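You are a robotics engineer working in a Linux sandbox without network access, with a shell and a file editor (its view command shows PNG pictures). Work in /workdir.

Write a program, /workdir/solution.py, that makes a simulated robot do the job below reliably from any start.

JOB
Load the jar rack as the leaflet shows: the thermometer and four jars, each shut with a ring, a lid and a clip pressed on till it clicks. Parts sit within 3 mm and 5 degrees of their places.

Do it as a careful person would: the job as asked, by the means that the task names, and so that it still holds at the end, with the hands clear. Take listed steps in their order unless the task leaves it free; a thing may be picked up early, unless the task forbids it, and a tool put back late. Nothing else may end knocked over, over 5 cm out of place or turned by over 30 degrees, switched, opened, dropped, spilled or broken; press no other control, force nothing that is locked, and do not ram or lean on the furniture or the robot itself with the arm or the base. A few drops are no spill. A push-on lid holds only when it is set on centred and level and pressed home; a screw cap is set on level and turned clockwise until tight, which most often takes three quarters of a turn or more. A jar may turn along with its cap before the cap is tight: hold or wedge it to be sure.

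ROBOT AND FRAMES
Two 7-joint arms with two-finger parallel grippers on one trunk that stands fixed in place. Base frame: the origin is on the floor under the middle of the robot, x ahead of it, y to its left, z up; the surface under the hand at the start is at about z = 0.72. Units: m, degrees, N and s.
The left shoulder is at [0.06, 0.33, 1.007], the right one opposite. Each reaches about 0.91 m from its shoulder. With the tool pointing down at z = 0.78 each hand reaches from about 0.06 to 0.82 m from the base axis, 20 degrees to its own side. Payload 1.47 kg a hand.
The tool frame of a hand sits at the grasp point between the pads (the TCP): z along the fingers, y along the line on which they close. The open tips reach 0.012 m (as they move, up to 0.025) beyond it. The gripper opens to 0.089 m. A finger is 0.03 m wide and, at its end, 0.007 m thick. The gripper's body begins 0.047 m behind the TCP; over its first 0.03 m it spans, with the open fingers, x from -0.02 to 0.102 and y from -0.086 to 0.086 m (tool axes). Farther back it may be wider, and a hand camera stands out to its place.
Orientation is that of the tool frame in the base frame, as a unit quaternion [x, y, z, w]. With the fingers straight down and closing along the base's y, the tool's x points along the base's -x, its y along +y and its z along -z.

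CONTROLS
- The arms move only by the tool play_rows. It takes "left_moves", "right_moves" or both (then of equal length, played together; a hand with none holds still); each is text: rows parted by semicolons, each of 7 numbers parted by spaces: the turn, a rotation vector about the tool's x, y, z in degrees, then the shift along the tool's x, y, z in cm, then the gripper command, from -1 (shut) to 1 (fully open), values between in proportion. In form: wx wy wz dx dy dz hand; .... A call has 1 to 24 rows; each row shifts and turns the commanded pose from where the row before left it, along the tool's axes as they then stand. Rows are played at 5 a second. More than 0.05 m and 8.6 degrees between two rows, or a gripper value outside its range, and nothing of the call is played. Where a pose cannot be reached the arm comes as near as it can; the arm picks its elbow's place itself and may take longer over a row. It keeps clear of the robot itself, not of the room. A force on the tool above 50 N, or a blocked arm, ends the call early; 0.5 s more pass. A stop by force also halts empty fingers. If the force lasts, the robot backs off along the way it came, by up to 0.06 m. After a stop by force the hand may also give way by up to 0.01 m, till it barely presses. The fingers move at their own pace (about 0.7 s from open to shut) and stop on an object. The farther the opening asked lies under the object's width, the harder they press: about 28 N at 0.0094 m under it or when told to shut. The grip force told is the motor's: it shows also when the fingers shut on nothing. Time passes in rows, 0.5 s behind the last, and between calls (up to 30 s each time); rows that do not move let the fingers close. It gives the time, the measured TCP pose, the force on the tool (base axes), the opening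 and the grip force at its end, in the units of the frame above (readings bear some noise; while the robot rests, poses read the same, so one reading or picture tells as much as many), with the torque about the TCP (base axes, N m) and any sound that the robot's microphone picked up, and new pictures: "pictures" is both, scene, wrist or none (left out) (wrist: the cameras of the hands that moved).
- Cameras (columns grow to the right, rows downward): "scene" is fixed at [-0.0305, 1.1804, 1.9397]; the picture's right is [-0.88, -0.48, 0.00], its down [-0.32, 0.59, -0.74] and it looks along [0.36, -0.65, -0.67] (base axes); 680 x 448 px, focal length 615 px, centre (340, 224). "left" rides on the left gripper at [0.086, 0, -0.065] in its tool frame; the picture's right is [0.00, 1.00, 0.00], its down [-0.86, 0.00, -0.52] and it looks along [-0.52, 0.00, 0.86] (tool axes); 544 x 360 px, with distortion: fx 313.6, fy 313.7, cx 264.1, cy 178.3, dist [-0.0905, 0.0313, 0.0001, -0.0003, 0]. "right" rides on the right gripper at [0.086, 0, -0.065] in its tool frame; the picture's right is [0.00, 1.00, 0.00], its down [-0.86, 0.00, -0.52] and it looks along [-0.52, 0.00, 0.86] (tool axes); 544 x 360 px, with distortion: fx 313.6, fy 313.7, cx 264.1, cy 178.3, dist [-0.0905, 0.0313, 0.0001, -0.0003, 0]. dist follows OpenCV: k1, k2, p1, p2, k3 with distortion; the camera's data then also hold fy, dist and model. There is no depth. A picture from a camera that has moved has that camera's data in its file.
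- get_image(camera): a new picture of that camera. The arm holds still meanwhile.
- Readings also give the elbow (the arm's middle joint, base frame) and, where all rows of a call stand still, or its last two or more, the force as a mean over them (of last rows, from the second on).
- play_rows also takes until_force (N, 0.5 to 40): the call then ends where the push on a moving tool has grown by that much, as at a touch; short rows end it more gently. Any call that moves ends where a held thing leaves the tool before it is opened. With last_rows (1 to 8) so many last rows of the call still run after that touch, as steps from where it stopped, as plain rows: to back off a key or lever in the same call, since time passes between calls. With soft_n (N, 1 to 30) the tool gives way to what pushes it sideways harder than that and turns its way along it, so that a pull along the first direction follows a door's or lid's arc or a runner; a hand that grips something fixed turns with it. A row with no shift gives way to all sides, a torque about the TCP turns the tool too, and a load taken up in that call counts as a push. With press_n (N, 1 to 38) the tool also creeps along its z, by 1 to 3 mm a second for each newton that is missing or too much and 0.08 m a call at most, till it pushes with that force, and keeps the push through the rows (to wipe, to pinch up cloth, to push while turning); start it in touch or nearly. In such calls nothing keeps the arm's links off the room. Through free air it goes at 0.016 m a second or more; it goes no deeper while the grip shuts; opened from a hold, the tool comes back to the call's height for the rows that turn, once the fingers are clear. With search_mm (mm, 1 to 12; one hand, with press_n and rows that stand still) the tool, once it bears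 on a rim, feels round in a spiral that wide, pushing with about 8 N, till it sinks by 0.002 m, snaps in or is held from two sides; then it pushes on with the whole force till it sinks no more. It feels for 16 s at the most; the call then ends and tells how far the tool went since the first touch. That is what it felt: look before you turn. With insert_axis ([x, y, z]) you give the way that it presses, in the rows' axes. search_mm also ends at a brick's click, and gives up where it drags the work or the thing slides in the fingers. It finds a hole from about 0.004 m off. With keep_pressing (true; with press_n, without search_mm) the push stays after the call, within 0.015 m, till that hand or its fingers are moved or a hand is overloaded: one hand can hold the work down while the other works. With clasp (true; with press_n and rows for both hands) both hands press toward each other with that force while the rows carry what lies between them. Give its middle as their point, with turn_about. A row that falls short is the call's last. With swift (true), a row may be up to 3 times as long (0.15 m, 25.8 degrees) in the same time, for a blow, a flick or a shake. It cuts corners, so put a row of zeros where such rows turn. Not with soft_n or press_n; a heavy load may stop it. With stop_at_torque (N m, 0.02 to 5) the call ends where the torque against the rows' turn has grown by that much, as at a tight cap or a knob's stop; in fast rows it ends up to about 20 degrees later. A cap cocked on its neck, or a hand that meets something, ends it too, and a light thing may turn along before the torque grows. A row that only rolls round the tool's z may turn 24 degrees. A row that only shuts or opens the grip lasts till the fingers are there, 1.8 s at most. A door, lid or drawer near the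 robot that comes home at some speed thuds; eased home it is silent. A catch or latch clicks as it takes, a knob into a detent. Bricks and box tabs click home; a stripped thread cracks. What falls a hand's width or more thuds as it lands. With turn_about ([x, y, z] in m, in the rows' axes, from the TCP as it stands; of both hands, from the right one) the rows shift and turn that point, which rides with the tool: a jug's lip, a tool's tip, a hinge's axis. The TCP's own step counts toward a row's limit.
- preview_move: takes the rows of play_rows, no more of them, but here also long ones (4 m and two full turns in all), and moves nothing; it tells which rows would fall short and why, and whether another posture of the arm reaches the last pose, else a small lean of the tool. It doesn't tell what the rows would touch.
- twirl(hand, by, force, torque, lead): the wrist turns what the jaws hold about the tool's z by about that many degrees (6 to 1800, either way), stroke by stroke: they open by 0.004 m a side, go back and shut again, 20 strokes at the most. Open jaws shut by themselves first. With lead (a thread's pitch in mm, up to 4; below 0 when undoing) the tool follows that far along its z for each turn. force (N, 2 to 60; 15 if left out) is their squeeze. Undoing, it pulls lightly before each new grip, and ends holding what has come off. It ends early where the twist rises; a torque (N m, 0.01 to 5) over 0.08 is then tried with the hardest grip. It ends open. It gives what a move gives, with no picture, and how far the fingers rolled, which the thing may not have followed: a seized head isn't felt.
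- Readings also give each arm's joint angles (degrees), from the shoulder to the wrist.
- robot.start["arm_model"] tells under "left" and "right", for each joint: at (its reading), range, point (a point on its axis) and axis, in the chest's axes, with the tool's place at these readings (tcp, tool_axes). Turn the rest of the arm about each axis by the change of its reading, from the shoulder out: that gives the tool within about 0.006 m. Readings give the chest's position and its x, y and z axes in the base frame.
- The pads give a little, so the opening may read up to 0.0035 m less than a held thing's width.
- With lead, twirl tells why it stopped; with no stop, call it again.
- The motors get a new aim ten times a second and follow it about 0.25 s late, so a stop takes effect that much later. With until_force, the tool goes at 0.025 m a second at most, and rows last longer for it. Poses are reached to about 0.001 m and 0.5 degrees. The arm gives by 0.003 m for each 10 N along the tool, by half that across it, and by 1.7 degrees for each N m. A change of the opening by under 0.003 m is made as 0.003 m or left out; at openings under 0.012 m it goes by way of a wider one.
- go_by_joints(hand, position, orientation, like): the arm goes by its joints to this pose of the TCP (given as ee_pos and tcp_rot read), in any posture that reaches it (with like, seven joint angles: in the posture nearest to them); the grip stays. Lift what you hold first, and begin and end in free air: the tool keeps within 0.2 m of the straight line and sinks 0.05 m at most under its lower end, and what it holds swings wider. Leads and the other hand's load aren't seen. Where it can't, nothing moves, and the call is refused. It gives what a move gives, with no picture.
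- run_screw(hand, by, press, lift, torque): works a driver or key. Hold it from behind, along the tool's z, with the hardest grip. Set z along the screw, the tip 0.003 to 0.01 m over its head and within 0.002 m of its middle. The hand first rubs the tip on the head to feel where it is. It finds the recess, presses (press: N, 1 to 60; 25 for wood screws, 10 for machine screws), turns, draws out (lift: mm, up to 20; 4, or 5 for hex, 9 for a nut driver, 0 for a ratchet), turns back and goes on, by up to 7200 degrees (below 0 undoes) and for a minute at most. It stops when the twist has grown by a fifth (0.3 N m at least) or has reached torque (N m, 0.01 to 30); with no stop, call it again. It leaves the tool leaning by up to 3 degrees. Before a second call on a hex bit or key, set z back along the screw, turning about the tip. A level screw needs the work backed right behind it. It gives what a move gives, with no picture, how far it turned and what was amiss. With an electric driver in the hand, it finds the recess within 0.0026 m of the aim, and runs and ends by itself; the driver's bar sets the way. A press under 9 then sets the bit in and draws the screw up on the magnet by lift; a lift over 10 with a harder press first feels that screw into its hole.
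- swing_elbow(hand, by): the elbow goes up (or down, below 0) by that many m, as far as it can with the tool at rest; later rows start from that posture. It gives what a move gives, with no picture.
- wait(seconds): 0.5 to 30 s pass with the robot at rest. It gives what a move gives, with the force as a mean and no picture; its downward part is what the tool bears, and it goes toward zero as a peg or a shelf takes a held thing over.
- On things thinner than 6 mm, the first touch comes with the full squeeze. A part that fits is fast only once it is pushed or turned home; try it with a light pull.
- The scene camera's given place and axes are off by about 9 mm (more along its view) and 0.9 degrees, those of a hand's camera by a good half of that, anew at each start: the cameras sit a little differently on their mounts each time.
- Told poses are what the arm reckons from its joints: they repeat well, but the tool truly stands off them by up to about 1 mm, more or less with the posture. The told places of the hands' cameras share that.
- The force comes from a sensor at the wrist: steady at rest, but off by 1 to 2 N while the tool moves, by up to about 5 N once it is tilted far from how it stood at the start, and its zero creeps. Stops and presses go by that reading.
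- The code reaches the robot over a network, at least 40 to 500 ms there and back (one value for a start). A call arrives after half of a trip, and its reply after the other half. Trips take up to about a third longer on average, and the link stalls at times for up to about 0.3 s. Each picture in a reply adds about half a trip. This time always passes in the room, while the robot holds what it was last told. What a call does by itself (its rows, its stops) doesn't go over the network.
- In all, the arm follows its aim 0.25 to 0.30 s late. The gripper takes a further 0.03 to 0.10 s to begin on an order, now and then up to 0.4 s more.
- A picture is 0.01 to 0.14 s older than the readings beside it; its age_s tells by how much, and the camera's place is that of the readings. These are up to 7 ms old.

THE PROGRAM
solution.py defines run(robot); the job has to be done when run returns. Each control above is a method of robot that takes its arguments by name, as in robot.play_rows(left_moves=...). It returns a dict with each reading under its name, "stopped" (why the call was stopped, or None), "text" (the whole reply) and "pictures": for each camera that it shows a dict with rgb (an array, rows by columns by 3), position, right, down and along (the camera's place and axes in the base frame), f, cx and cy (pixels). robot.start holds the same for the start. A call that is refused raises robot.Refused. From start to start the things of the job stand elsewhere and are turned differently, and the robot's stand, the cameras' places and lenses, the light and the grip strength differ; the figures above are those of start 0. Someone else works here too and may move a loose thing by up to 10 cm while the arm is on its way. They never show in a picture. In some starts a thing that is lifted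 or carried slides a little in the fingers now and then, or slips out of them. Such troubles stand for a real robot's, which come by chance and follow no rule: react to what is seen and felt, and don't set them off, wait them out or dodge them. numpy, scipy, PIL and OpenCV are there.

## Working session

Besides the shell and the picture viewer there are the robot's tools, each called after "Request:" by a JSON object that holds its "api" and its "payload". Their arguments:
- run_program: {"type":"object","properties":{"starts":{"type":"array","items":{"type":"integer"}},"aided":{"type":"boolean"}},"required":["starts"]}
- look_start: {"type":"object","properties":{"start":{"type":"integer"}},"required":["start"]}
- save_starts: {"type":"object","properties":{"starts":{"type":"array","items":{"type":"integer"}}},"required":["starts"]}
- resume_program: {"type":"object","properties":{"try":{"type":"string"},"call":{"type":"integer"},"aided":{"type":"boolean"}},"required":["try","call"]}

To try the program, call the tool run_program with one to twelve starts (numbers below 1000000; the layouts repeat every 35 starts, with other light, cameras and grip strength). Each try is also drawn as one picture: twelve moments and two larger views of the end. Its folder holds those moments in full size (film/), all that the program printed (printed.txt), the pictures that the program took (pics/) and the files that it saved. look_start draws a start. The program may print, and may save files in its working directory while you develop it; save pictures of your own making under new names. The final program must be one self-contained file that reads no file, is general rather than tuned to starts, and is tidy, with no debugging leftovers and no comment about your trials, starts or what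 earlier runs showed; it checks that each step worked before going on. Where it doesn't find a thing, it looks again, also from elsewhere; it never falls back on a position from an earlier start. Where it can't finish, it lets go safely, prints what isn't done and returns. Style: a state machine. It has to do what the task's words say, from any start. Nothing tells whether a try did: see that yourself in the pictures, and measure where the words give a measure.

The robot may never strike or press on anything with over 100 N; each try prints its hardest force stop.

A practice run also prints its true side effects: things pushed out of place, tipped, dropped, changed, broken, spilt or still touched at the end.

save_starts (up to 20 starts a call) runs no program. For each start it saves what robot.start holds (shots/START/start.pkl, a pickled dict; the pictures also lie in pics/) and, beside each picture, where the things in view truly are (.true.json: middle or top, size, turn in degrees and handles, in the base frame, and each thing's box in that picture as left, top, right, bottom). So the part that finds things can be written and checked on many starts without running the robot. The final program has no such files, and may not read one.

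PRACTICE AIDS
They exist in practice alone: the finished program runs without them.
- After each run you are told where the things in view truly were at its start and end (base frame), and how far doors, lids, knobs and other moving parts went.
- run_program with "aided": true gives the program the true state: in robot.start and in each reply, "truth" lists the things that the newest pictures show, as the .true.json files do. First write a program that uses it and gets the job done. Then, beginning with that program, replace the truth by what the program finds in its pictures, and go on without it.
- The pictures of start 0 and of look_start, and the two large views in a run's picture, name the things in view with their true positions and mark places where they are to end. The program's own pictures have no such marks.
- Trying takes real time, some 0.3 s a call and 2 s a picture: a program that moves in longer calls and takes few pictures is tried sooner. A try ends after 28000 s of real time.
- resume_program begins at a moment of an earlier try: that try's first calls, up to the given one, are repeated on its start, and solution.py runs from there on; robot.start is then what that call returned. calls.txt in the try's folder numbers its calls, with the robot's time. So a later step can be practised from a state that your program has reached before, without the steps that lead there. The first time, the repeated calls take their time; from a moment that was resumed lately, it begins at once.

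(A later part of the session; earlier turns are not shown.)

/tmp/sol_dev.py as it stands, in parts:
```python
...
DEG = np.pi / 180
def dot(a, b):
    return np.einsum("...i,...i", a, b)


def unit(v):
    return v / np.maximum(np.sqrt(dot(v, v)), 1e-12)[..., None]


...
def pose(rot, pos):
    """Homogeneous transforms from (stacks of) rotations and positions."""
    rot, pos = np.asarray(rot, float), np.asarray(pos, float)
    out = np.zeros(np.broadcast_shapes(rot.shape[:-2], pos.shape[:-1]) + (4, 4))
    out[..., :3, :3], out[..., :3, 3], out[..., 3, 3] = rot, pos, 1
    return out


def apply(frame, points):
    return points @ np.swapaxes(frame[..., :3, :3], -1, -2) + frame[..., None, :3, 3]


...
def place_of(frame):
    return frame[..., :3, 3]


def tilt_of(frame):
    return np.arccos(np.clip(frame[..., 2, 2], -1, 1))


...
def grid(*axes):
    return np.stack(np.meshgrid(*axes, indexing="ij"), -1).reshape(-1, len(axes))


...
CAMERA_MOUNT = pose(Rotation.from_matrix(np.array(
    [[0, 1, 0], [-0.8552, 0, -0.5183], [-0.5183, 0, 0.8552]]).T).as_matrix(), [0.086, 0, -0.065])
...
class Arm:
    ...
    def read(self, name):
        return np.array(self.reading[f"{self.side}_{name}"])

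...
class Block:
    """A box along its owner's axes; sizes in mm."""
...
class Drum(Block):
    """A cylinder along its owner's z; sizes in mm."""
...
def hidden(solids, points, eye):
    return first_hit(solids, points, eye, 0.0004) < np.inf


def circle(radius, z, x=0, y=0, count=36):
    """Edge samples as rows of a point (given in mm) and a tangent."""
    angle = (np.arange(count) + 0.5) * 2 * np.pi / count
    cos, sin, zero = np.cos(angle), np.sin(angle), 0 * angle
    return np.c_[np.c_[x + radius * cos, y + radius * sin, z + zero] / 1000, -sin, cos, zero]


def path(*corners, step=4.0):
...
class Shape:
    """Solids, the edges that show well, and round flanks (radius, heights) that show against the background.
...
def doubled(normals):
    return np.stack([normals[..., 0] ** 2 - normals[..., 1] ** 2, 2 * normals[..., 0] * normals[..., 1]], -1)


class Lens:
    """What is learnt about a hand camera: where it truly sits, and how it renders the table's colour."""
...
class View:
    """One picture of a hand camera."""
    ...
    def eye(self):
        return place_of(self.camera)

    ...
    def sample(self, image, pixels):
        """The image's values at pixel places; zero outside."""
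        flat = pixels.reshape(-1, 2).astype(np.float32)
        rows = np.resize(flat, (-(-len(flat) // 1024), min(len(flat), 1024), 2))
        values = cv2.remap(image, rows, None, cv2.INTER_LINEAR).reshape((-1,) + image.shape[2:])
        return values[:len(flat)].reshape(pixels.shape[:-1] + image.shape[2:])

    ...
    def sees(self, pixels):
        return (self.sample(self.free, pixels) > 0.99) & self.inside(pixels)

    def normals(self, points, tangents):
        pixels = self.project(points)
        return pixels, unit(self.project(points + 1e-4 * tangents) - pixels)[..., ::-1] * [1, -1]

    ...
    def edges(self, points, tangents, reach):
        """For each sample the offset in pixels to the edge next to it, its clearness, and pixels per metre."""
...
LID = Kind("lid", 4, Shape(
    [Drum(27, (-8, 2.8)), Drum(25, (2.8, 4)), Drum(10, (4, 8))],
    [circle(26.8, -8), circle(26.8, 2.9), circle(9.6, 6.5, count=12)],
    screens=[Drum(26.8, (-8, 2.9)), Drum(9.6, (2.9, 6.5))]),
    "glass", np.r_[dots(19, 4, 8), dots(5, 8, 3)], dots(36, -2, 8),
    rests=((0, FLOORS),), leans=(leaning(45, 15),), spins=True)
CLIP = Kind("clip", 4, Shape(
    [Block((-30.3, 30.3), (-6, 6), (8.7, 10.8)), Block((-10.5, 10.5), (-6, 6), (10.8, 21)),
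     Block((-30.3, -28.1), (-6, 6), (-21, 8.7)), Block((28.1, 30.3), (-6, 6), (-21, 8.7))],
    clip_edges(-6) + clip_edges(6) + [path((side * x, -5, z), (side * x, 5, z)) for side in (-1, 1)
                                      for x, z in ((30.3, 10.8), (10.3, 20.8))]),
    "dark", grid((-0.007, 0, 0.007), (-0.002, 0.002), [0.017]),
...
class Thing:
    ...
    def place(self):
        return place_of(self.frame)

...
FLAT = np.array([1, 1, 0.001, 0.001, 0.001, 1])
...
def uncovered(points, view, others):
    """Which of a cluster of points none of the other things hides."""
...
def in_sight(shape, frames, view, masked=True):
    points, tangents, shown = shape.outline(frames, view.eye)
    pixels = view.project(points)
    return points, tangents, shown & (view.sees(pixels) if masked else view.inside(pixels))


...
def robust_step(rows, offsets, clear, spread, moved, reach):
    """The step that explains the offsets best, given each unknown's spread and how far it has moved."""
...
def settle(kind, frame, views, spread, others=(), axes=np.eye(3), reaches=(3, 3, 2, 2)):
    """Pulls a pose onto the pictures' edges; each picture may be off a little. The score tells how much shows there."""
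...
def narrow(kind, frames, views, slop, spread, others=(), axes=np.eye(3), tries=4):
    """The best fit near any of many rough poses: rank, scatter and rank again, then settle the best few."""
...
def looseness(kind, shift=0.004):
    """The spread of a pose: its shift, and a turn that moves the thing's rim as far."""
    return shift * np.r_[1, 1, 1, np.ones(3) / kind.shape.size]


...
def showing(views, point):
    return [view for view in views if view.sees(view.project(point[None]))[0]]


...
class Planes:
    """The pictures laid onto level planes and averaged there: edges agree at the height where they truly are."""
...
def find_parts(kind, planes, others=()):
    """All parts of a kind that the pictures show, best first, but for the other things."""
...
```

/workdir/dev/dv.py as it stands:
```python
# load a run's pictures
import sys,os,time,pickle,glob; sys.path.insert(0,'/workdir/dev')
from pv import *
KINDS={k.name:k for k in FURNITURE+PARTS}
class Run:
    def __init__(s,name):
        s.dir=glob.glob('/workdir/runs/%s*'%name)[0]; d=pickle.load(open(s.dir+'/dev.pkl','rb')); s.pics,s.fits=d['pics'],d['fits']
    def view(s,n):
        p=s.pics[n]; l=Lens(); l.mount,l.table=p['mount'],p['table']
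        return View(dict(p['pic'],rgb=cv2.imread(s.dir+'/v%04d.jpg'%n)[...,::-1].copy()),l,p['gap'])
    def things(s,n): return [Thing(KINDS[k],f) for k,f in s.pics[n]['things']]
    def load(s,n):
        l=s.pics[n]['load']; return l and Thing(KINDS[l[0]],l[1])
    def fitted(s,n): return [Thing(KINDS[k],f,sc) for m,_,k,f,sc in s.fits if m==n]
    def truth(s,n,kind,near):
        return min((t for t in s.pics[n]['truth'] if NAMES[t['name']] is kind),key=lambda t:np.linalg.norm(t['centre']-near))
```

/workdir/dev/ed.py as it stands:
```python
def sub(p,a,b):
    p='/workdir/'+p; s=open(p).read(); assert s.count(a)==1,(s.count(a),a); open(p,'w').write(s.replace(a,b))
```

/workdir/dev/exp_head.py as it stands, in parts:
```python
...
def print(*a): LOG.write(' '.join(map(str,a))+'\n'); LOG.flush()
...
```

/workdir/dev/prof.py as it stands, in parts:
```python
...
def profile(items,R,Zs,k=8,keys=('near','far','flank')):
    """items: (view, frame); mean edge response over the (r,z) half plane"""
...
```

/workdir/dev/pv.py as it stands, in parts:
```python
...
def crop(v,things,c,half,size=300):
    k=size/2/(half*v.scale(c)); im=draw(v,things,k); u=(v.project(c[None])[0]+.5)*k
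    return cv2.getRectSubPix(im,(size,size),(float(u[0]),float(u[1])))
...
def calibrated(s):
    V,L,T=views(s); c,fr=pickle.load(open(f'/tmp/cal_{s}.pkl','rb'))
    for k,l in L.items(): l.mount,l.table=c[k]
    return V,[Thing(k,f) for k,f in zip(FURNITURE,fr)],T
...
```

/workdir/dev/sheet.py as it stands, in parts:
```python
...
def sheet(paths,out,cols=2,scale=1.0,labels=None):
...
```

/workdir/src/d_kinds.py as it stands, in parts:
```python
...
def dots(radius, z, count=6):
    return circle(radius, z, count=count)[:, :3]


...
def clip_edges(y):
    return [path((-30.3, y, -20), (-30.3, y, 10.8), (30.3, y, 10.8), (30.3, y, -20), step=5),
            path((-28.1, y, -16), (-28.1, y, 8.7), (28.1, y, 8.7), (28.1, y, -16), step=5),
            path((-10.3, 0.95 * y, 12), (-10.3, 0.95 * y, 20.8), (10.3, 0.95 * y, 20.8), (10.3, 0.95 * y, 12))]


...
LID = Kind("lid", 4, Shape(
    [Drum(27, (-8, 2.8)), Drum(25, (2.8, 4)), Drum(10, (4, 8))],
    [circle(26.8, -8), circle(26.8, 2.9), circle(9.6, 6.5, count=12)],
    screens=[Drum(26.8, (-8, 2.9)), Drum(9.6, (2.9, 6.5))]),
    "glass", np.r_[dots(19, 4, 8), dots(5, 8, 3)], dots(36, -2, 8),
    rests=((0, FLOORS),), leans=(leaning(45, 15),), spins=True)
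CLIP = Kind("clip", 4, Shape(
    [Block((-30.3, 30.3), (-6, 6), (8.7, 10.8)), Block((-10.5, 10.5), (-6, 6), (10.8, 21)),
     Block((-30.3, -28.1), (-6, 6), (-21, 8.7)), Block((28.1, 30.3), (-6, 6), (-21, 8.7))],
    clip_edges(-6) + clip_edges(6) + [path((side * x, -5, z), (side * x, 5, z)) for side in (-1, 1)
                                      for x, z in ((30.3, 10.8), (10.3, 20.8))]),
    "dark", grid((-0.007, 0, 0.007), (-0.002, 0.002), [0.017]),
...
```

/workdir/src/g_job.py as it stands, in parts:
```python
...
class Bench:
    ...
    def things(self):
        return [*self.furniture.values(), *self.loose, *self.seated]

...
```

```bash
cd /workdir && dev/lg 020_start35 0 1000 'look|find_parts|INSPECT|rack' | awk '/refit clip/{p=1} p' | head -150 | cut -c1-150
```

```text
 refit clip 0.70 (512.2 -311.0 735.0) t90.0 y-145.2 ERR [-0.8 -1. -0.] t90 y-145.0
 refit clip 0.61 (511.6 -410.7 731.2) t76.9 y-163.1
 refit clip 0.60 (757.3 -351.5 732.0) t107.1 y88.2 ERR [-1.7 -0.5 -1.] t110 y88.0
 MOVE clip 0.70 (512.2 -311.0 735.0) t90.0 y-145.2 ERR [-0.8 -1. -0.] t90 y-145.0 left hold 1 60>-30 seat 0 [690.4 -53.6 810.] t0 held [-13.5 -0. 16.1
GRASP #286
 clip 0.59 (513.6 -311.5 735.0) t90.0 y35.0 ERR [0.6 -1.5 0.] t90 y-145.0
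 #292 [508.1 -306.2 755.3] F [-0.6 0.3 0.1] gap 80.6/80.60 0.00N
 left 0.4
 #293 [508.1 -306.2 755.3] F [-0.8 0.5 0.2] gap 60.5/51.10 22.60N
CARRY #294
 #296 swing_elbow 0.03605545004488908 [669.9 -51.4 889.] F [-0.6 0.7 0.3] gap 60.5/0.00 23.60N
 clip 0.54 (691.3 -53.0 881.6) t0.3 y-94.4 ERR [1.3 0. -1.4] t1 y85.0
 clip 0.70 (691.9 -53.1 881.3) t3.2 y-94.9 ERR [1.9 -0.1 -1.7] t1 y85.0
 load [-15.5 0.1 16.8] change [-2. 0.1 0.7] [-0.7 3. 1.]
 lid 0.41 (691.3 -52.7 809.0) t0.0 ERR [1.3 0.3 -1.] t0 y-77.0
PUT #297
 #298 [669. -50.3 889.] F [-0.5 0.3 -0.2] gap 60.5/51.10 23.50N
 #299 [669.1 -51.8 817.3] F [-0.9 0.7 0.9] gap 60.5/51.10 22.90N !touch
 left 0.7 touch
 #300 [669.3 -51.8 816.7] F [-1.2 0.9 4.3] gap 60.5/51.10 22.80N
 #301 [669.7 -52.1 816.4] F [-2.2 1.8 8.2] gap 60.5/51.10 23.50N
 #302 [670.1 -52.1 815.6] F [-3.5 2.1 11.9] gap 60.5/51.10 23.60N
 #303 [669.9 -52. 814.7] F [-7. 5.6 16.7] gap 60.5/51.10 23.50N heard: snap
VERIFY #307
 clip 0.53 (688.8 -54.0 810.0) t0.0 y-94.3 ERR [-1.2 -1. 0.] t0 y85.0
 clip 0.59 (690.7 -53.8 808.7) t2.0 y-92.8 ERR [0.7 -0.8 -1.3] t0 y85.0
 TROUBLE the clip does not lie as it should
RECOVER #308
 MOVE clip 0.61 (511.6 -410.7 731.2) t76.9 y-163.1 right hold 1 -37>40 seat 0 [691.3 -52.7 810.] t0 held [13.9 0. 14.4] cost 4.9
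GRASP #316
 clip 0.53 (511.9 -410.7 731.2) t76.9 y17.4
 #323 [512.4 -413.8 746.9] F [0.4 -0.9 0.1] gap 68.0/67.60 0.00N
 left -4.7
 #324 [511.9 -413.6 747.9] F [-2.2 -0.9 2.7] gap 60.5/51.10 23.90N
CARRY #325
 clip 0.69 (688.3 -53.0 876.5) t0.3 y-94.3
 clip 0.68 (688.3 -52.3 880.5) t1.0 y-94.2
 load [9.2 0.5 15.1] change [-4.8 0.5 0.8] [0. 0. 0.]
 lid 0.51 (688.3 -53.7 809.0) t0.0 ERR [-0.7 0.3 -1.] t0 y-77.0
PUT #327
 #328 [671.5 -51.6 882.3] F [0.5 -0.4 -0.9] gap 60.5/51.10 23.90N
 #329 [672.4 -52.1 842.1] F [0.7 -0.5 -0.7] gap 60.5/51.10 23.80N !touch
 left 26.2 touch
CARRY #330
 #331 [670.8 -52.2 885.9] F [0.5 -0.4 -0.9] gap 60.5/51.10 23.60N
 clip 0.68 (687.4 -53.4 884.1) t0.2 y-94.8
 clip 0.69 (687.4 -53.9 878.7) t0.3 y-94.6
 load [8.4 0.6 16.] change [-0.7 0.1 0.8] [0.3 0.3 0.]
 lid 0.38 (688.8 -52.8 809.0) t0.0 ERR [-0.2 0.2 -1.] t0 y-77.0
PUT #332
 #333 [672.4 -50.5 886.] F [0.6 -0.6 -0.8] gap 60.5/51.10 23.90N
 #334 [673.4 -51.2 842.5] F [0.9 -0.7 -0.5] gap 60.5/51.10 24.60N !touch
 left 25.1 touch
 TROUBLE the clip did not go home
RECOVER #335
 #338 [508.2 -409.8 819.4] F [0.2 -1.1 -1.4] gap 60.5/51.10 23.80N
 #339 [509.7 -409.4 749.1] F [0. -1.3 -1.] gap 60.5/51.10 23.60N !the force on the tool change
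 left -0.6 touch
 refit clip 0.66 (509.7 -407.0 731.3) t76.8 y-163.6
 MOVE clip 0.66 (509.7 -407.0 731.3) t76.8 y-163.6 right hold 1 -17>60 seat None [476. 4.5 741.] t0 held [6.6 -0. 22.2] cost 5.8
GRASP #350
 clip 0.54 (510.0 -407.1 731.2) t76.8 y-163.8
 #355 [509.1 -408.5 755.1] F [-0.1 -0.6 -0.1] gap 80.6/80.60 0.10N
 left -0.0
 #356 [509.3 -408.6 755.4] F [0.4 -0.9 0.5] gap 60.1/51.10 22.40N
CARRY #357
 clip 0.51 (476.9 4.9 811.6) t0.3 y119.7
 clip 0.57 (478.0 4.9 806.0) t5.7 y120.7
 load [3.9 0.6 25.] change [-2.7 0.6 2.8] [1.1 -5.4 0.]
 #360 [455.1 -6.8 816.7] F [0.7 0.3 -1.3] gap 60.1/51.10 22.70N
 clip 0.58 (476.7 4.9 809.7) t0.3 y120.0
 clip 0.58 (477.0 5.1 808.8) t0.7 y120.2
 load [3.1 0.7 25.8] change [-0.8 0. 0.8] [0.3 -0.3 0.1]
PUT #361
 #362 [453.6 -6.9 816.8] F [0.8 0.3 -1.] gap 60.1/51.10 22.30N
 #363 [453.6 -7.4 743.1] F [0.5 0.3 0.] gap 60.1/51.10 22.60N
 left -5.7
VERIFY #366
 clip 0.48 (475.1 4.5 741.0) t0.0 y118.0
 clip 0.53 (475.9 5.0 737.1) t1.5 y118.3
 MOVE clip 0.48 (475.1 4.5 741.0) t0.0 y118.0 right hold 0 -10>-10 seat 0 [688.8 -52.8 810.] t0 held [-1.4 0. 35.7] cost 2.1
GRASP #367
 clip 0.65 (474.7 4.9 741.0) t0.0 y-61.2
 #372 [471.7 11. 776.5] F [-0.1 -0.4 0.1] gap 31.7/32.00 0.00N
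 left -0.0
 #373 [471.7 11. 776.5] F [0.1 -0.4 -0.2] gap 11.9/2.50 26.60N
CARRY #374
 clip 0.43 (689.1 -53.9 876.2) t0.1 y85.4
 clip 0.50 (689.1 -55.0 873.2) t9.0 y85.1
 load [0.4 0.1 39.8] change [1.7 0.1 4.1] [-0.1 -9. 0.3]
 lid 0.49 (689.2 -52.6 809.0) t0.0 ERR [-0.8 0.4 -1.] t0 y-75.0
 clip 0.54 (689.5 -54.0 876.9) t0.3 y85.1
 clip 0.48 (689.2 -55.0 876.5) t3.0 y85.5
 load [0.3 0. 40.5] change [-0. -0. 0.7] [-0. -0. 0.]
 lid 0.44 (689.2 -52.6 809.0) t0.0 ERR [-0.8 0.4 -1.] t0 y-75.0
PUT #379
 #380 [689.8 -52.8 918.1] F [-0.1 -0.4 -0.2] gap 11.9/2.50 26.40N
 #381 [690. -52.4 882.] F [0.1 -0.3 0.4] gap 11.9/2.50 26.10N !touch
 left 30.8 touch
CARRY #382
 clip 0.56 (688.1 -53.4 879.1) t0.1 y85.2
 clip 0.55 (688.1 -53.4 879.4) t1.1 y85.1
 load [0.4 0.1 40.5] change [0.1 0. 0.] [-0. -0. -0.]
 lid 0.46 (689.2 -52.9 809.0) t0.0 ERR [-0.8 0.1 -1.] t0 y-76.0
PUT #384
 #385 [690.1 -53.3 920.1] F [-0.2 -0.1 0.1] gap 11.9/2.50 26.70N
 #386 [689.4 -53.3 881.7] F [0.3 -0.4 1.] gap 11.9/2.50 26.20N !touch
 left 30.7 touch
 TROUBLE the clip did not go home
RECOVER #387
 #391 [475.3 4.8 851.9] F [0.1 -0.1 -0.1] gap 11.9/2.50 26.70N
 #392 [475.3 4.4 781.8] F [-0.1 -0.3 0.7] gap 11.9/2.50 26.40N !the force on the tool change
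 left -0.1 touch
 refit clip 0.52 (478.4 -0.9 741.0) t0.0 y-61.0
 MOVE clip 0.52 (478.4 -0.9 741.0) t0.0 y-61.0 right hold 0 10>10 seat 0 [689.2 -52.9 810.] t0 held [-2.6 0. 37.7] cost 2.1
GRASP #407
 clip 0.59 (478.9 -3.4 741.0) t0.0 y119.2
 #412 [477. 0.6 779.] F [0. -0.4 0.] gap 31.7/32.00 0.10N
 left -0.5
 #413 [476.9 0.5 778.9] F [0. -0.1 0.] gap 11.9/2.50 25.90N
CARRY #414
 clip 0.53 (689.3 -53.7 877.0) t0.2 y-94.6
 clip 0.57 (689.3 -53.8 876.4) t2.9 y-94.6
 load [-5.1 -0.1 39.5] change [-2.4 -0.1 1.8] [-0.4 2.7 -0.1]
 lid 0.40 (689.9 -51.0 809.0) t0.0 ERR [0.9 2. -1.] t0 y-76.0
 #417 [690. -50.7 918.7] F [0.1 0.2 -0.1] gap 11.9/2.50 26.20N
 clip 0.54 (689.4 -49.9 878.2) t0.3 y-94.6
 clip 0.57 (689.0 -49.3 878.6) t1.2 y-95.5
 load [-4.5 -0.5 39.3] change [0.5 -0.4 -0.2] [0.7 -1.2 1.]
 lid 0.35 (689.9 -51.2 809.0) t0.1 ERR [0.9 1.8 -1.] t0 y-76.0
PUT #418
 #419 [690.9 -53.3 918.7] F [0. 0.2 0.] gap 11.9/2.50 26.50N
 #420 [691.4 -52.9 878.1] F [0.1 0.7 0.9] gap 11.9/2.50 26.40N !touch
 left 28.0 touch
CARRY #421
 #422 [690. -52.8 920.] F [-0.1 0.3 -0.3] gap 11.9/2.50 26.50N
 clip 0.57 (689.1 -51.2 879.4) t0.3 y-95.0
 clip 0.56 (689.2 -50.6 880.0) t0.3 y-94.9
 load [-5.1 -0.5 39.5] change [-0.6 0. 0.2] [0. 0. -0.]
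 lid 0.37 (690.0 -51.0 809.0) t0.0 ERR [1. 2. -1.] t0 y-76.0
PUT #423
 #424 [691. -52.1 919.9] F [-0.1 0.3 0.2] gap 11.9/2.50 26.70N
 #425 [690.3 -52.5 878.5] F [0.1 0.4 0.5] gap 11.9/2.50 26.30N !touch
 left 28.0 touch
 TROUBLE the clip did not go home
RECOVER #426
 #429 [478.6 -1.9 850.4] F [0. -0.7 -0.4] gap 11.9/2.50 26.80N
 #430 [478.7 -2.3 779.7] F [-0.1 -0.6 0.3] gap 11.9/2.50 26.20N !the force on the tool change
 left -1.6 touch
 refit clip 0.54 (479.3 -3.7 741.0) t0.0 y119.3
```

```bash
cd /workdir && dev/lg 020_start42 93 110 'look' | head -8 | cut -c1-150; dev/r <<'E'
r=Run('020_start35')
ims=[]
for n in sorted(r.pics):
    if n in (297,308,327,367,377,414):
        v=r.view(n); f=[t for t in r.fitted(n) if t.kind in (CLIP,)]
        ims.append(crop(v,f[:1] if n==308 else f[-1:],f[0].place-.01*Z,.055,520))
sheet(ims,'out/a.png',3)
E
```

```text
RECOVER #93
INSPECT #96
 #98 swing_elbow 0.05209966879858419 [680.9 -337.3 895.3] F [0.4 -0.5 -0.2] gap 88.8/0.00 0.00N
 find_parts jar 0.66 (626.0 -279.0 769.0) t0.0 ERR [-0. 0. -0.] t0 y-49.0
INSPECT #101
 #103 swing_elbow 0.04722949828558165 [631.9 -292.7 874.6] F [0.1 0. 0.2] gap 88.8/0.00 0.10N
 find_parts jar 0.69 (625.8 -279.1 769.0) t0.0 ERR [-0.2 -0.1 0.] t0 y-49.0
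 refit jar 0.69 (625.8 -279.1 769.0) t0.0 ERR [-0.2 -0.1 0.] t0 y-49.0
```

View /workdir/out/a.png

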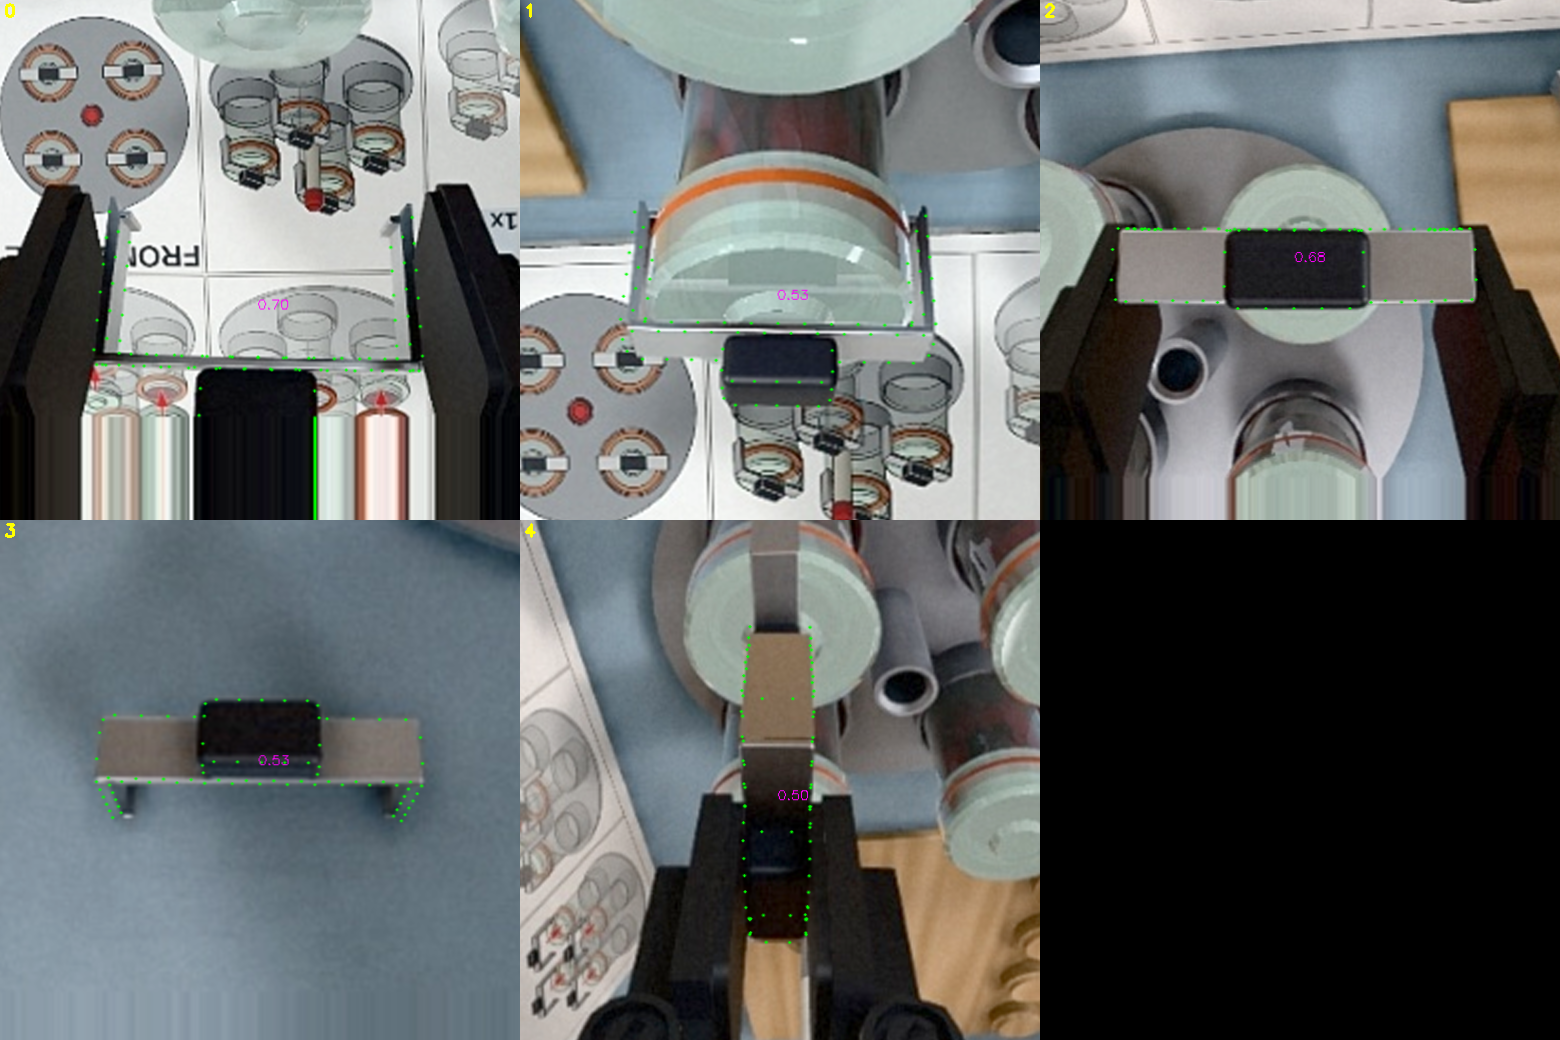

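```bash
cd /workdir && cat > /tmp/lidset.py <<'E'
def lid_items(runs,where):
    items=[]
    for name in runs:
        r=Run(name)
        for n in sorted(r.pics):
            fs=[t for t in r.fitted(n) if t.kind is LID and t.score>.4 and tilt_of(t.frame)<.01]
            if not fs or not r.pics[n]['truth']: continue
            t=fs[0]; v=r.view(n)
            tr=[x for x in r.pics[n]['truth'] if NAMES[x['name']] is LID and np.linalg.norm(x['centre']-t.place)<.005]
            if not tr: continue
            z=tr[0]['centre'][2]
            w='loose' if z<.74 else 'seated' if z<.815 and z>.805 else 'held'
            if w in where and np.linalg.norm(v.eye-t.place)<.26: items.append((name,n,v,t,tr[0],r))
    return items
RUNS=['020_start35','020_start36','020_start42','020_start43']
E
dev/r <<'E'
from prof import profile
exec(open('/tmp/lidset.py').read())
ims=[]
for where in ('loose','seated'):
    it=lid_items(RUNS,[where]); print(where,len(it),sorted({tr['centre'][2] for _,_,_,_,tr,_ in it}))
    items=[(v,pose(np.eye(3),(*t.place[:2],.737 if where=='loose' else .8098))) for _,_,v,t,tr,_ in it]
    ims+=profile(items,np.arange(6,30,.25),np.arange(-11,11,.25),k=5)
sheet(ims,'out/a.png',3)
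E
```

```text
loose 43 [0.737]
near (27.0,-7.5):0.57 (27.2,-6.8):0.57 (27.0,3.0):0.53 (26.8,2.2):0.53 (8.8,7.5):0.38 (25.0,5.2):0.35 (24.8,4.5):0.35 (26.5,10.2):0.34 (26.2,9.5):0.34
far (27.2,2.0):0.48 (25.2,4.8):0.45
flank (26.5,-7.8):0.66 (26.5,-10.0):0.65 (26.8,0.0):0.58 (26.8,8.0):0.56 (9.0,8.5):0.39 (9.0,8.0):0.39 (8.8,4.8):0.37 (25.0,6.0):0.37 (25.0,5.2):0.37
seated 18 [0.81]
near (27.0,-8.5):0.59 (27.0,2.2):0.59 (26.8,-9.0):0.58 (9.0,7.5):0.39 (9.2,8.5):0.38 (11.0,4.5):0.34 (25.0,4.5):0.33 (8.0,4.8):0.31
far (26.8,3.0):0.63
flank (27.0,-2.5):0.70 (26.8,-9.2):0.70 (27.0,-6.8):0.69 (27.0,-4.5):0.69 (27.0,-7.2):0.68 (27.0,0.0):0.68 (27.0,4.8):0.63 (25.0,8.2):0.45 (25.0,7.2):0.43
```

View /workdir/out/a.png

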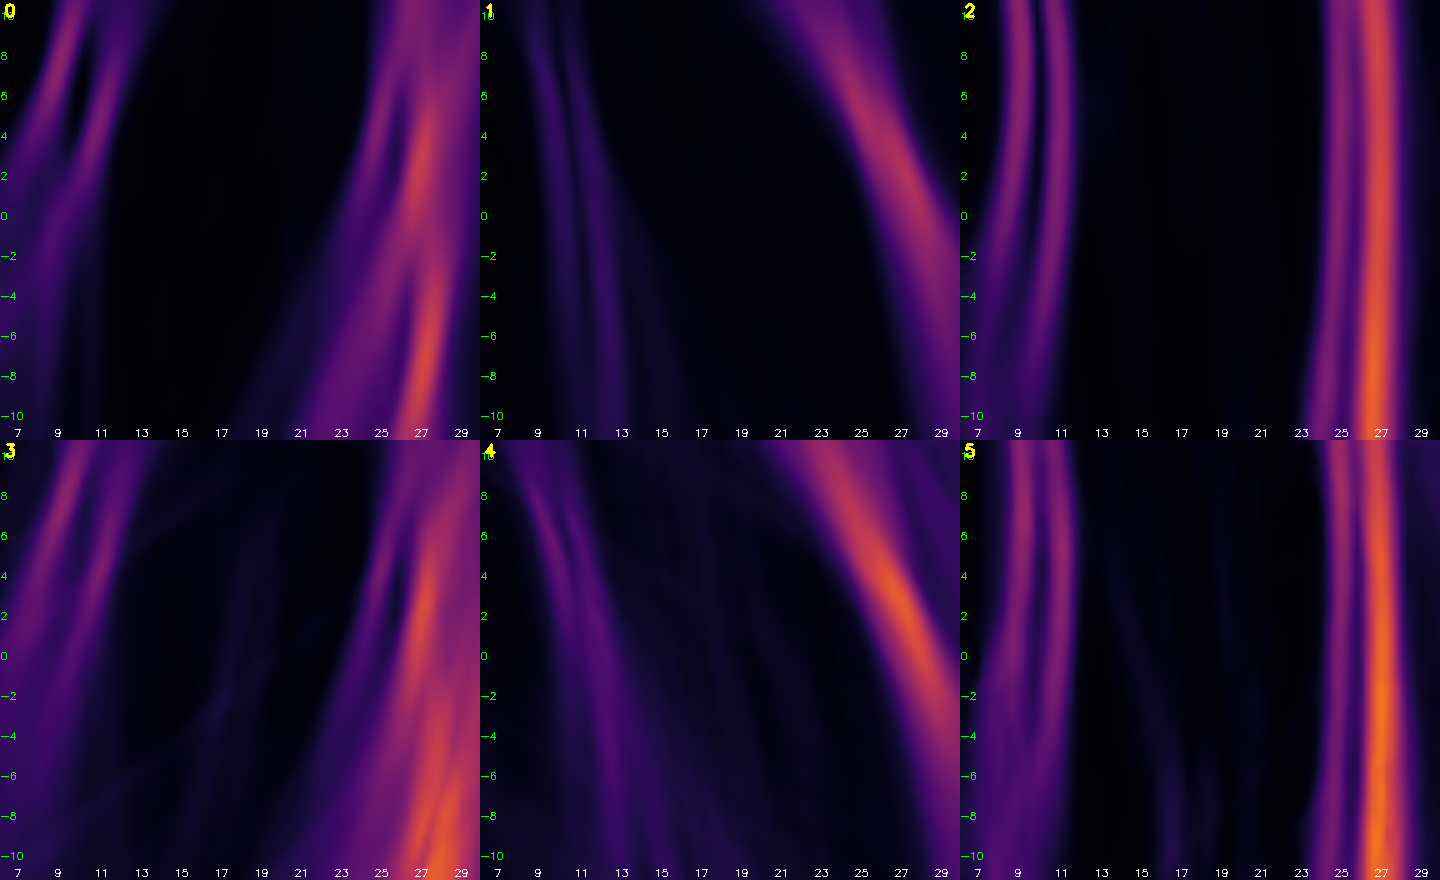

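```bash
cd /workdir && cat > /tmp/lidtest.py <<'E'
exec(open('/tmp/lidset.py').read())
def mk(c):
    return Shape([Drum(27, (-8, 2.8)), Drum(25, (2.8, 4.8)), Drum(11, (4.8, 8))],
      [circle(*c[0]), circle(*c[1]), circle(*c[2],count=24), circle(*c[3],count=16), circle(*c[4],count=16)],
      screens=[Drum(c[0][0], (-8, c[1][1])), Drum(c[2][0], (2, c[2][1])), Drum(c[4][0], (4, c[4][1]))])
it=lid_items(RUNS,['loose','seated']); held=[]
for name in RUNS:
    r=Run(name)
    for n in sorted(r.pics):
        l=r.load(n)
        if l and l.kind is LID and r.fitted(n): held.append((r.view(n),l,r.truth(n,LID,place_of(r.view(n).tool@l.frame))))
c=np.array([(26.9,-8),(26.9,2.7),(25,4.8),(11,4.8),(9,8)])
def evalu():
    T=[];S=[];D=[]
    for name,n,v,t,tr,r in it:
        oth=[o for o in r.things(n) if np.linalg.norm(o.place-t.place)>.004]
        f=pose(np.eye(3),(*t.place[:2],.737 if tr['centre'][2]<.74 else .8098))
        a=narrow(LID,f[None],[v],.003,FLAT*looseness(LID),oth); b=narrow(LID,f[None],[v],.004,looseness(LID),oth)
        T.append((tilt_of(b.frame)/DEG,1000*(b.place[2]-f[2,3]),b.score/a.score,a.score))
    T=np.array(T); print('free tilt',np.percentile(T[:,0],[50,90,100]),'dz',np.percentile(T[:,1],[0,10,50,90,100]),'ratio',100*np.percentile(T[:,2],[50,90,100]),'score',100*np.percentile(T[:,3],[0,10,50]))
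    H=[]
    for v,l,tr in held:
        kind=LID; frame, axes = v.tool @ l.frame, v.tool[:3, :3]
        a,b=(narrow(kind, frame[None], [v], slop, looseness(kind) * freedom, axes=axes) for slop, freedom in ((0.003, (1, 0.1, 1, 0.001, 0.001, 0.001)), (0.006, (1, 0.1, 1, 0.1, 1, 0.1))))
        H.append((abs(tilt_of(b.frame)/DEG-tr['tilt']),b.score/a.score,a.score,*(1000*(a.place-tr['centre']))))
    H=np.array(H); print('held tilt err',np.percentile(H[:,0],[50,90,100]),'ratio',100*np.percentile(H[:,1],[50,90,100]),'score',100*np.percentile(H[:,2],[0,10,50]),'err',H[:,3:].mean(0),H[:,3:].std(0))
evalu()
for rnd in range(3):
    LID.shape=mk(c); sizes=[36,36,24,16,16]; idx=np.repeat(np.arange(5),sizes); A=[[] for _ in c]
    for name,n,v,t,tr,r in it:
        oth=[o for o in r.things(n) if np.linalg.norm(o.place-t.place)>.004]
        f=pose(np.eye(3),(*t.place[:2],.737 if tr['centre'][2]<.74 else .8098))
        f=settle(LID,f,[v],FLAT*looseness(LID),oth).frame
        P,T,sh=in_sight(LID.shape,f,v); sh&=uncovered(P,v,oth); off,cl,sl=v.edges(P,T,1.5)
        rad=unit((P-place_of(f))*(1,1,0))
        for k in range(5):
            m=sh&(idx==k); A[k].append(np.c_[dot(sl,rad)[m]/1000,sl[m,2]/1000,off[m],cl[m]])
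    for k in range(5):
        a=np.concatenate(A[k]); st=robust_step(a[:,:2],a[:,2],a[:,3],np.array([1,1. if k else .01]),np.zeros(2),1.5); c[k]+=st
        print(k,(c[k]*100).round(),'clear %.2f'%a[:,3].mean(),end=' | ')
    print()
LID.shape=mk(c); evalu()
E
dev/r < /tmp/lidtest.py
```

```text
free tilt [ 4.1 10.2 13.1] dz [-4.2 -2.6 -0.   1.9  2.8] ratio [101.6 111.1 120.1] score [29.6 41.5 47. ]
held tilt err [1.  3.1 7.1] ratio [104.7 113.2 128.2] score [30.  30.4 41.4] err [-0.3 -0.1 -0.2] [1.6 1.  1.8]
0 [2693. -800.] clear 0.78 | 1 [2693.  262.] clear 0.77 | 2 [2497.  507.] clear 0.63 | 3 [1097.  495.] clear 0.47 | 4 [894. 767.] clear 0.47 | 
0 [2694. -800.] clear 0.78 | 1 [2693.  261.] clear 0.77 | 2 [2498.  510.] clear 0.63 | 3 [1097.  496.] clear 0.46 | 4 [893. 765.] clear 0.47 | 
0 [2694. -800.] clear 0.78 | 1 [2693.  261.] clear 0.77 | 2 [2498.  511.] clear 0.64 | 3 [1097.  497.] clear 0.46 | 4 [893. 765.] clear 0.47 | 
free tilt [0.7 1.8 2.5] dz [-1.1 -0.5  0.   0.7  3.1] ratio [100.3 102.8 105.4] score [25.9 40.9 52.8]
held tilt err [0.6 1.  1.7] ratio [101.3 108.1 120.8] score [36.7 37.6 48.3] err [-0.2  0.1 -0.2] [0.7 0.7 0.7]
```

```bash
cd /workdir && python - <<'E'
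import sys; sys.path.insert(0,'dev')
from ed import sub
sub('src/d_kinds.py','''    [Drum(27, (-8, 2.8)), Drum(25, (2.8, 4)), Drum(10, (4, 8))],
    [circle(26.8, -8), circle(26.8, 2.9), circle(9.6, 6.5, count=12)],
    screens=[Drum(26.8, (-8, 2.9)), Drum(9.6, (2.9, 6.5))]),
    "glass", np.r_[dots(19, 4, 8)''','''    [Drum(27, (-8, 2.6)), Drum(25, (2.6, 5)), Drum(9, (5, 7.8))],
    [circle(26.95, -8), circle(26.95, 2.6), circle(25, 5.1, count=24), circle(11, 5, count=16),
     circle(8.95, 7.7, count=16)]),
    "glass", np.r_[dots(19, 5, 8)''')
E
cat > /tmp/cliptest.py <<'E'
items=[]
for s in ALL:
    V,F,T=calibrated(s)
    for tr in T:
        if NAMES[tr['name']] is CLIP:
            low=[v for v in showing(V,np.array(tr['centre'])) if np.linalg.norm(v.eye-tr['centre'])<.26]
            if len(low)>=2:
                f=find_parts(CLIP,Planes(low,np.array(tr['centre']),(.012,.012)),F)
                if f and f[0].score>.45 and np.linalg.norm(f[0].place-tr['centre'])<.004: items.append((low,f[0],F))
r=Run('020_start35')
for n in sorted(r.pics):
    fs=[t for t in r.fitted(n) if t.kind is CLIP and t.score>.45]
    if fs and np.linalg.norm(r.view(n).eye-fs[0].place)<.19: items.append(([r.view(n)],max(fs,key=lambda t:t.score),[t for t in r.things(n) if t.kind is not CLIP]))
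print(len(items),sum(len(i[0]) for i in items))
pickle.dump([([(v.rgb,v.focal,v.centre,v.dist,v.tool,v.gap,v.lens.mount,v.lens.table) for v in V],t.frame,[(o.kind.name,o.frame) for o in F]) for V,t,F in items],open('/tmp/clipitems.pkl','wb'))
E
dev/r < /tmp/cliptest.py
```

```text
46 74
```

```bash
cd /workdir && cat > /tmp/clipload.py <<'E'
items=[]
for V,f,F in pickle.load(open('/tmp/clipitems.pkl','rb')):
    vs=[]
    for rgb,fo,ce,di,tool,gap,mount,table in V:
        l=Lens(); l.mount,l.table=mount,table; c=tool@CAMERA_MOUNT
        vs.append(View(dict(rgb=rgb,right=c[:3,0],down=c[:3,1],along=c[:3,2],position=c[:3,3],f=fo[0],fy=fo[1],cx=ce[0],cy=ce[1],dist=di),l,gap))
    items.append([vs,f,[Thing(KINDS[k],g) for k,g in F]])
E
dev/r <<'E'
exec(open('/tmp/clipload.py').read())
names='outer inner top under half bl btop bhalf btl btz bty'.split()
p=np.array([30.3,28.1,10.8,8.7,6,10.3,20.8,5.7,10.3,20.8,5.7])
def seg(a,b,n):
    a,b=np.array(a,float),np.array(b,float); t=(np.arange(n)[:,None]+.5)/n
    return np.c_[(a+t*(b-a))/1000,np.tile(unit(b-a),(n,1))]
def mk(p):
    o,i,t,u,h,bl,bt,bh,btl,btz,bty=p; E=[]
    for s in (-1,1):
        y=s*h
        E+=[seg((-30,y,t),(30,y,t),12),seg((-28,y,u),(28,y,u),11),seg((-9,s*bh,bt),(9,s*bh,bt),5),seg((s*o,-5,t),(s*o,5,t),3),seg((s*btl,-5,btz),(s*btl,5,btz),3)]
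        for x in (-1,1): E+=[seg((x*o,y,-20),(x*o,y,10),6),seg((x*i,y,-16),(x*i,y,8),5),seg((x*bl,s*bty,12),(x*bl,s*bty,20),2)]
    return Shape([Block((-o,o),(-h,h),(u,t)),Block((-bl,bl),(-bty,bty),(t,min(bt,btz))),Block((-o,-i),(-h,h),(-21,u)),Block((i,o),(-h,h),(-21,u))],E)
for rnd in range(6):
    CLIP.shape=mk(p); A=[]; sc=[]
    D=np.stack([(mk(p+.1*e).edges[:,:3]-CLIP.shape.edges[:,:3])/.1 for e in np.eye(len(p))],-1)
    for it in items:
        V,f,F=it; t=settle(CLIP,f,V,looseness(CLIP,.002),F,reaches=(2,2,1.5)); it[1]=t.frame; sc.append(t.score)
        for v in V:
            P,T,sh=in_sight(CLIP.shape,t.frame,v); sh&=uncovered(P,v,F); off,cl,sl=v.edges(P,T,1.5)
            A.append(np.c_[np.einsum('ni,ij,njk->nk',sl,t.frame[:3,:3],D),off,cl][sh])
    a=np.concatenate(A); sp=np.ones(len(p)); sp[2]=.001
    p+=1.5*robust_step(a[:,:-2],a[:,-2],a[:,-1],sp,0*p,1.5)
    print(round(np.mean(sc),3),' '.join('%s %.2f'%x for x in zip(names,p)))
ims=[]
for V,f,F in sorted(items,key=lambda it:np.linalg.norm(it[0][0].eye-place_of(it[1])))[8:40:6]:
    ims.append(crop(V[0],[],place_of(f),.04,480))
sheet(ims,'out/a.png',3)
E
```

```text
0.58 outer 30.25 inner 27.92 top 10.80 under 8.75 half 5.99 bl 10.36 btop 20.92 bhalf 5.66 btl 10.31 btz 20.99 bty 5.60
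0.59 outer 30.20 inner 27.85 top 10.80 under 8.77 half 6.00 bl 10.49 btop 21.06 bhalf 5.63 btl 10.33 btz 21.03 bty 5.38
0.595 outer 30.18 inner 27.81 top 10.80 under 8.78 half 5.99 bl 10.61 btop 21.14 bhalf 5.62 btl 10.36 btz 21.06 bty 5.21
0.597 outer 30.16 inner 27.78 top 10.80 under 8.79 half 5.99 bl 10.66 btop 21.18 bhalf 5.62 btl 10.41 btz 21.07 bty 5.03
0.598 outer 30.15 inner 27.76 top 10.80 under 8.80 half 5.99 bl 10.71 btop 21.21 bhalf 5.61 btl 10.48 btz 21.03 bty 4.93
0.597 outer 30.14 inner 27.76 top 10.80 under 8.81 half 5.98 bl 10.78 btop 21.22 bhalf 5.61 btl 10.55 btz 20.99 bty 4.82
```

View /workdir/out/a.png

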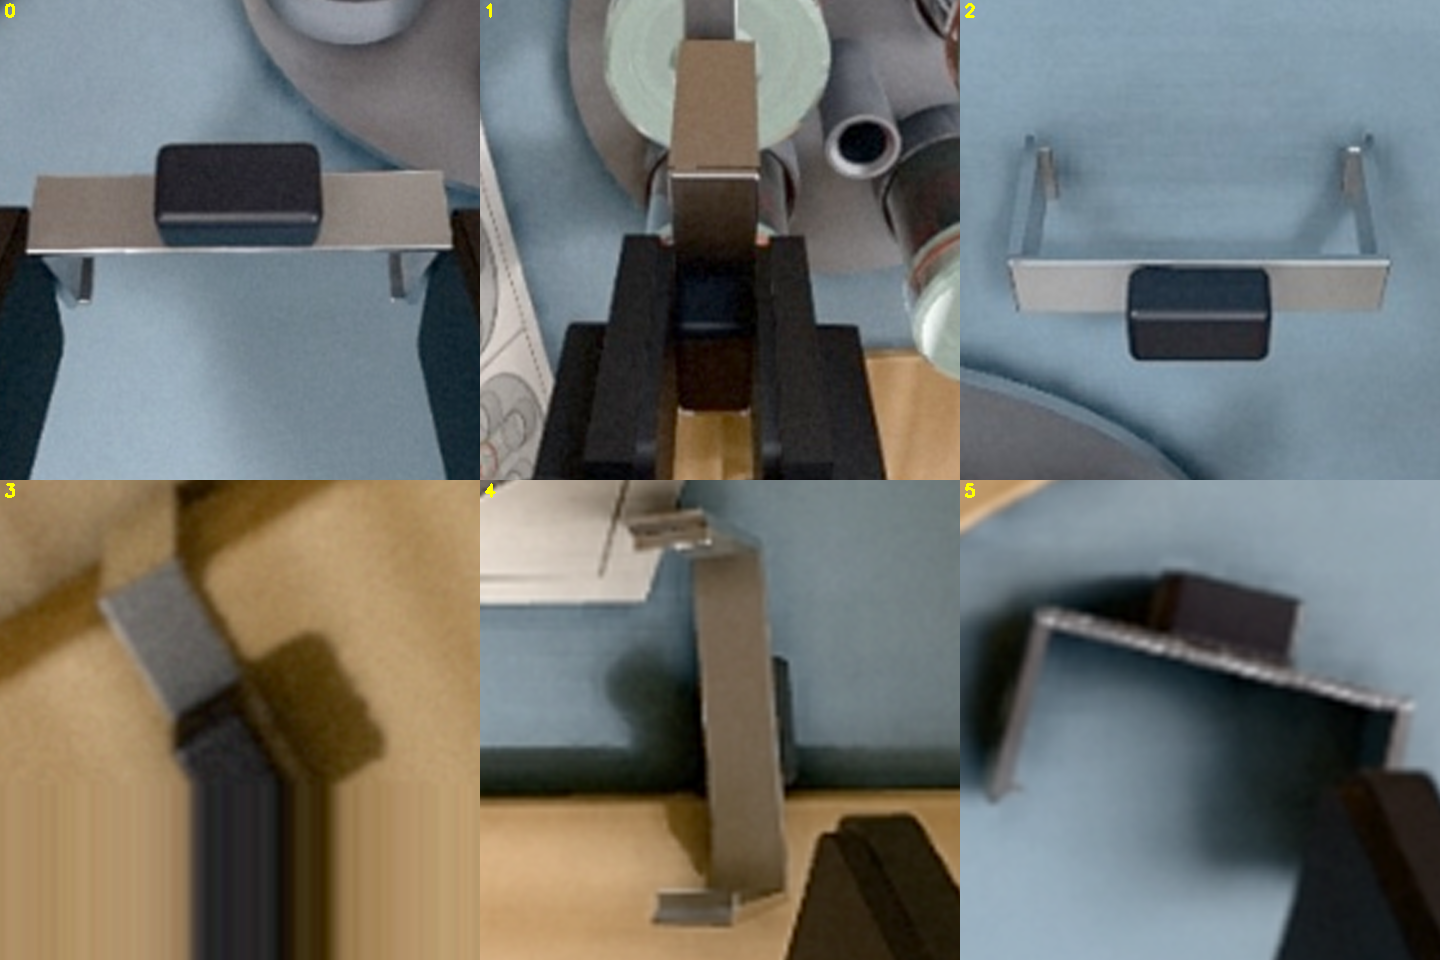

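```bash
cd /workdir && python - <<'E'
import sys; sys.path.insert(0,'dev')
from ed import sub
sub('src/d_kinds.py','''    return [path((-30.3, y, -20), (-30.3, y, 10.8), (30.3, y, 10.8), (30.3, y, -20), step=5),
            path((-28.1, y, -16), (-28.1, y, 8.7), (28.1, y, 8.7), (28.1, y, -16), step=5),
            path((-10.3, 0.95 * y, 12), (-10.3, 0.95 * y, 20.8), (10.3, 0.95 * y, 20.8), (10.3, 0.95 * y, 12))]''','''    return [path((-30.15, y, -20), (-30.15, y, 10.8), (30.15, y, 10.8), (30.15, y, -20), step=5),
            path((-27.75, y, -15), (-27.75, y, 8.8), (27.75, y, 8.8), (27.75, y, -15), step=5),
            path((-10.6, 0.9 * y, 12), (-10.6, 0.9 * y, 21.2), (10.6, 0.9 * y, 21.2), (10.6, 0.9 * y, 12))]''')
sub('src/d_kinds.py','''    [Block((-30.3, 30.3), (-6, 6), (8.7, 10.8)), Block((-10.5, 10.5), (-6, 6), (10.8, 21)),
     Block((-30.3, -28.1), (-6, 6), (-21, 8.7)), Block((28.1, 30.3), (-6, 6), (-21, 8.7))],''','''    [Block((-30.15, 30.15), (-6, 6), (8.8, 10.8)), Block((-10.6, 10.6), (-5.6, 5.6), (10.8, 21.2)),
     Block((-30.15, -27.75), (-6, 6), (-21, 8.8)), Block((27.75, 30.15), (-6, 6), (-21, 8.8))],''')
sub('src/d_kinds.py',"((30.3, 10.8), (10.3, 20.8))","((30.15, 10.8), (10.5, 21))")
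E
dev/r <<'E'
exec(open('/tmp/clipload.py').read())
XS,ZS=np.arange(22,33,.2)/1000,np.arange(-25,-11,.2)/1000
acc={'y':[0,0],'x':[0,0],'z':[0,0]}
for V,f,F in items:
    f=settle(CLIP,f,V,looseness(CLIP,.002),F,reaches=(2,2,1.5)).frame
    for v in V:
        for s in (-1,1):
            for key,T,ys in (('y',Y,(-.004,0,.004)),('x',X,(-.006,.006)),('z',Z,(-.006,.006))):
                for y in ys:
                    P=grid(s*XS,[y],ZS); sh=~hidden(CLIP.shape.solids[:2],P,apply(np.linalg.inv(f),v.eye[None])); P=apply(f,P)
                    px,n=v.normals(P,f[:3,:3]@T); g=dot(v.sample(v.grain,px),doubled(n)); w=v.sees(px)*sh*uncovered(P,v,F)
                    acc[key][0]=acc[key][0]+g*w; acc[key][1]=acc[key][1]+w
ims=[]
for key,(a,n) in acc.items():
    m=(a/(n+1e-6)).reshape(len(XS),len(ZS)).T; pk=(m==ndimage.maximum_filter(m,5))&(m>.1)
    print(key,' '.join('(%.1f,%.1f):%.2f'%(1000*XS[j],1000*ZS[i],m[i,j]) for i,j in sorted(zip(*np.nonzero(pk)),key=lambda p:-m[p])[:8]))
    ims.append(cv2.applyColorMap(cv2.resize(np.clip(m*350,0,255).astype(np.uint8)[::-1],None,fx=5,fy=5),cv2.COLORMAP_INFERNO))
sheet(ims,'out/a.png',3)
E
```

```text
y (29.6,-20.6):0.36 (25.4,-16.2):0.30 (28.0,-15.2):0.20 (28.2,-16.4):0.19 (27.4,-12.0):0.13 (28.0,-24.2):0.12 (30.4,-15.0):0.12 (30.4,-12.8):0.12
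x (27.2,-17.8):0.25 (26.8,-15.8):0.13 (23.8,-21.2):0.13 (29.8,-20.4):0.13 (27.4,-22.0):0.11 (23.4,-18.4):0.11 (22.4,-18.8):0.10 (23.0,-24.4):0.10
z (30.2,-11.8):0.68 (28.0,-11.2):0.66 (30.4,-15.4):0.63 (25.4,-11.4):0.37 (25.4,-16.6):0.32 (28.8,-18.8):0.26 (22.0,-16.0):0.12 (30.0,-23.0):0.11
```

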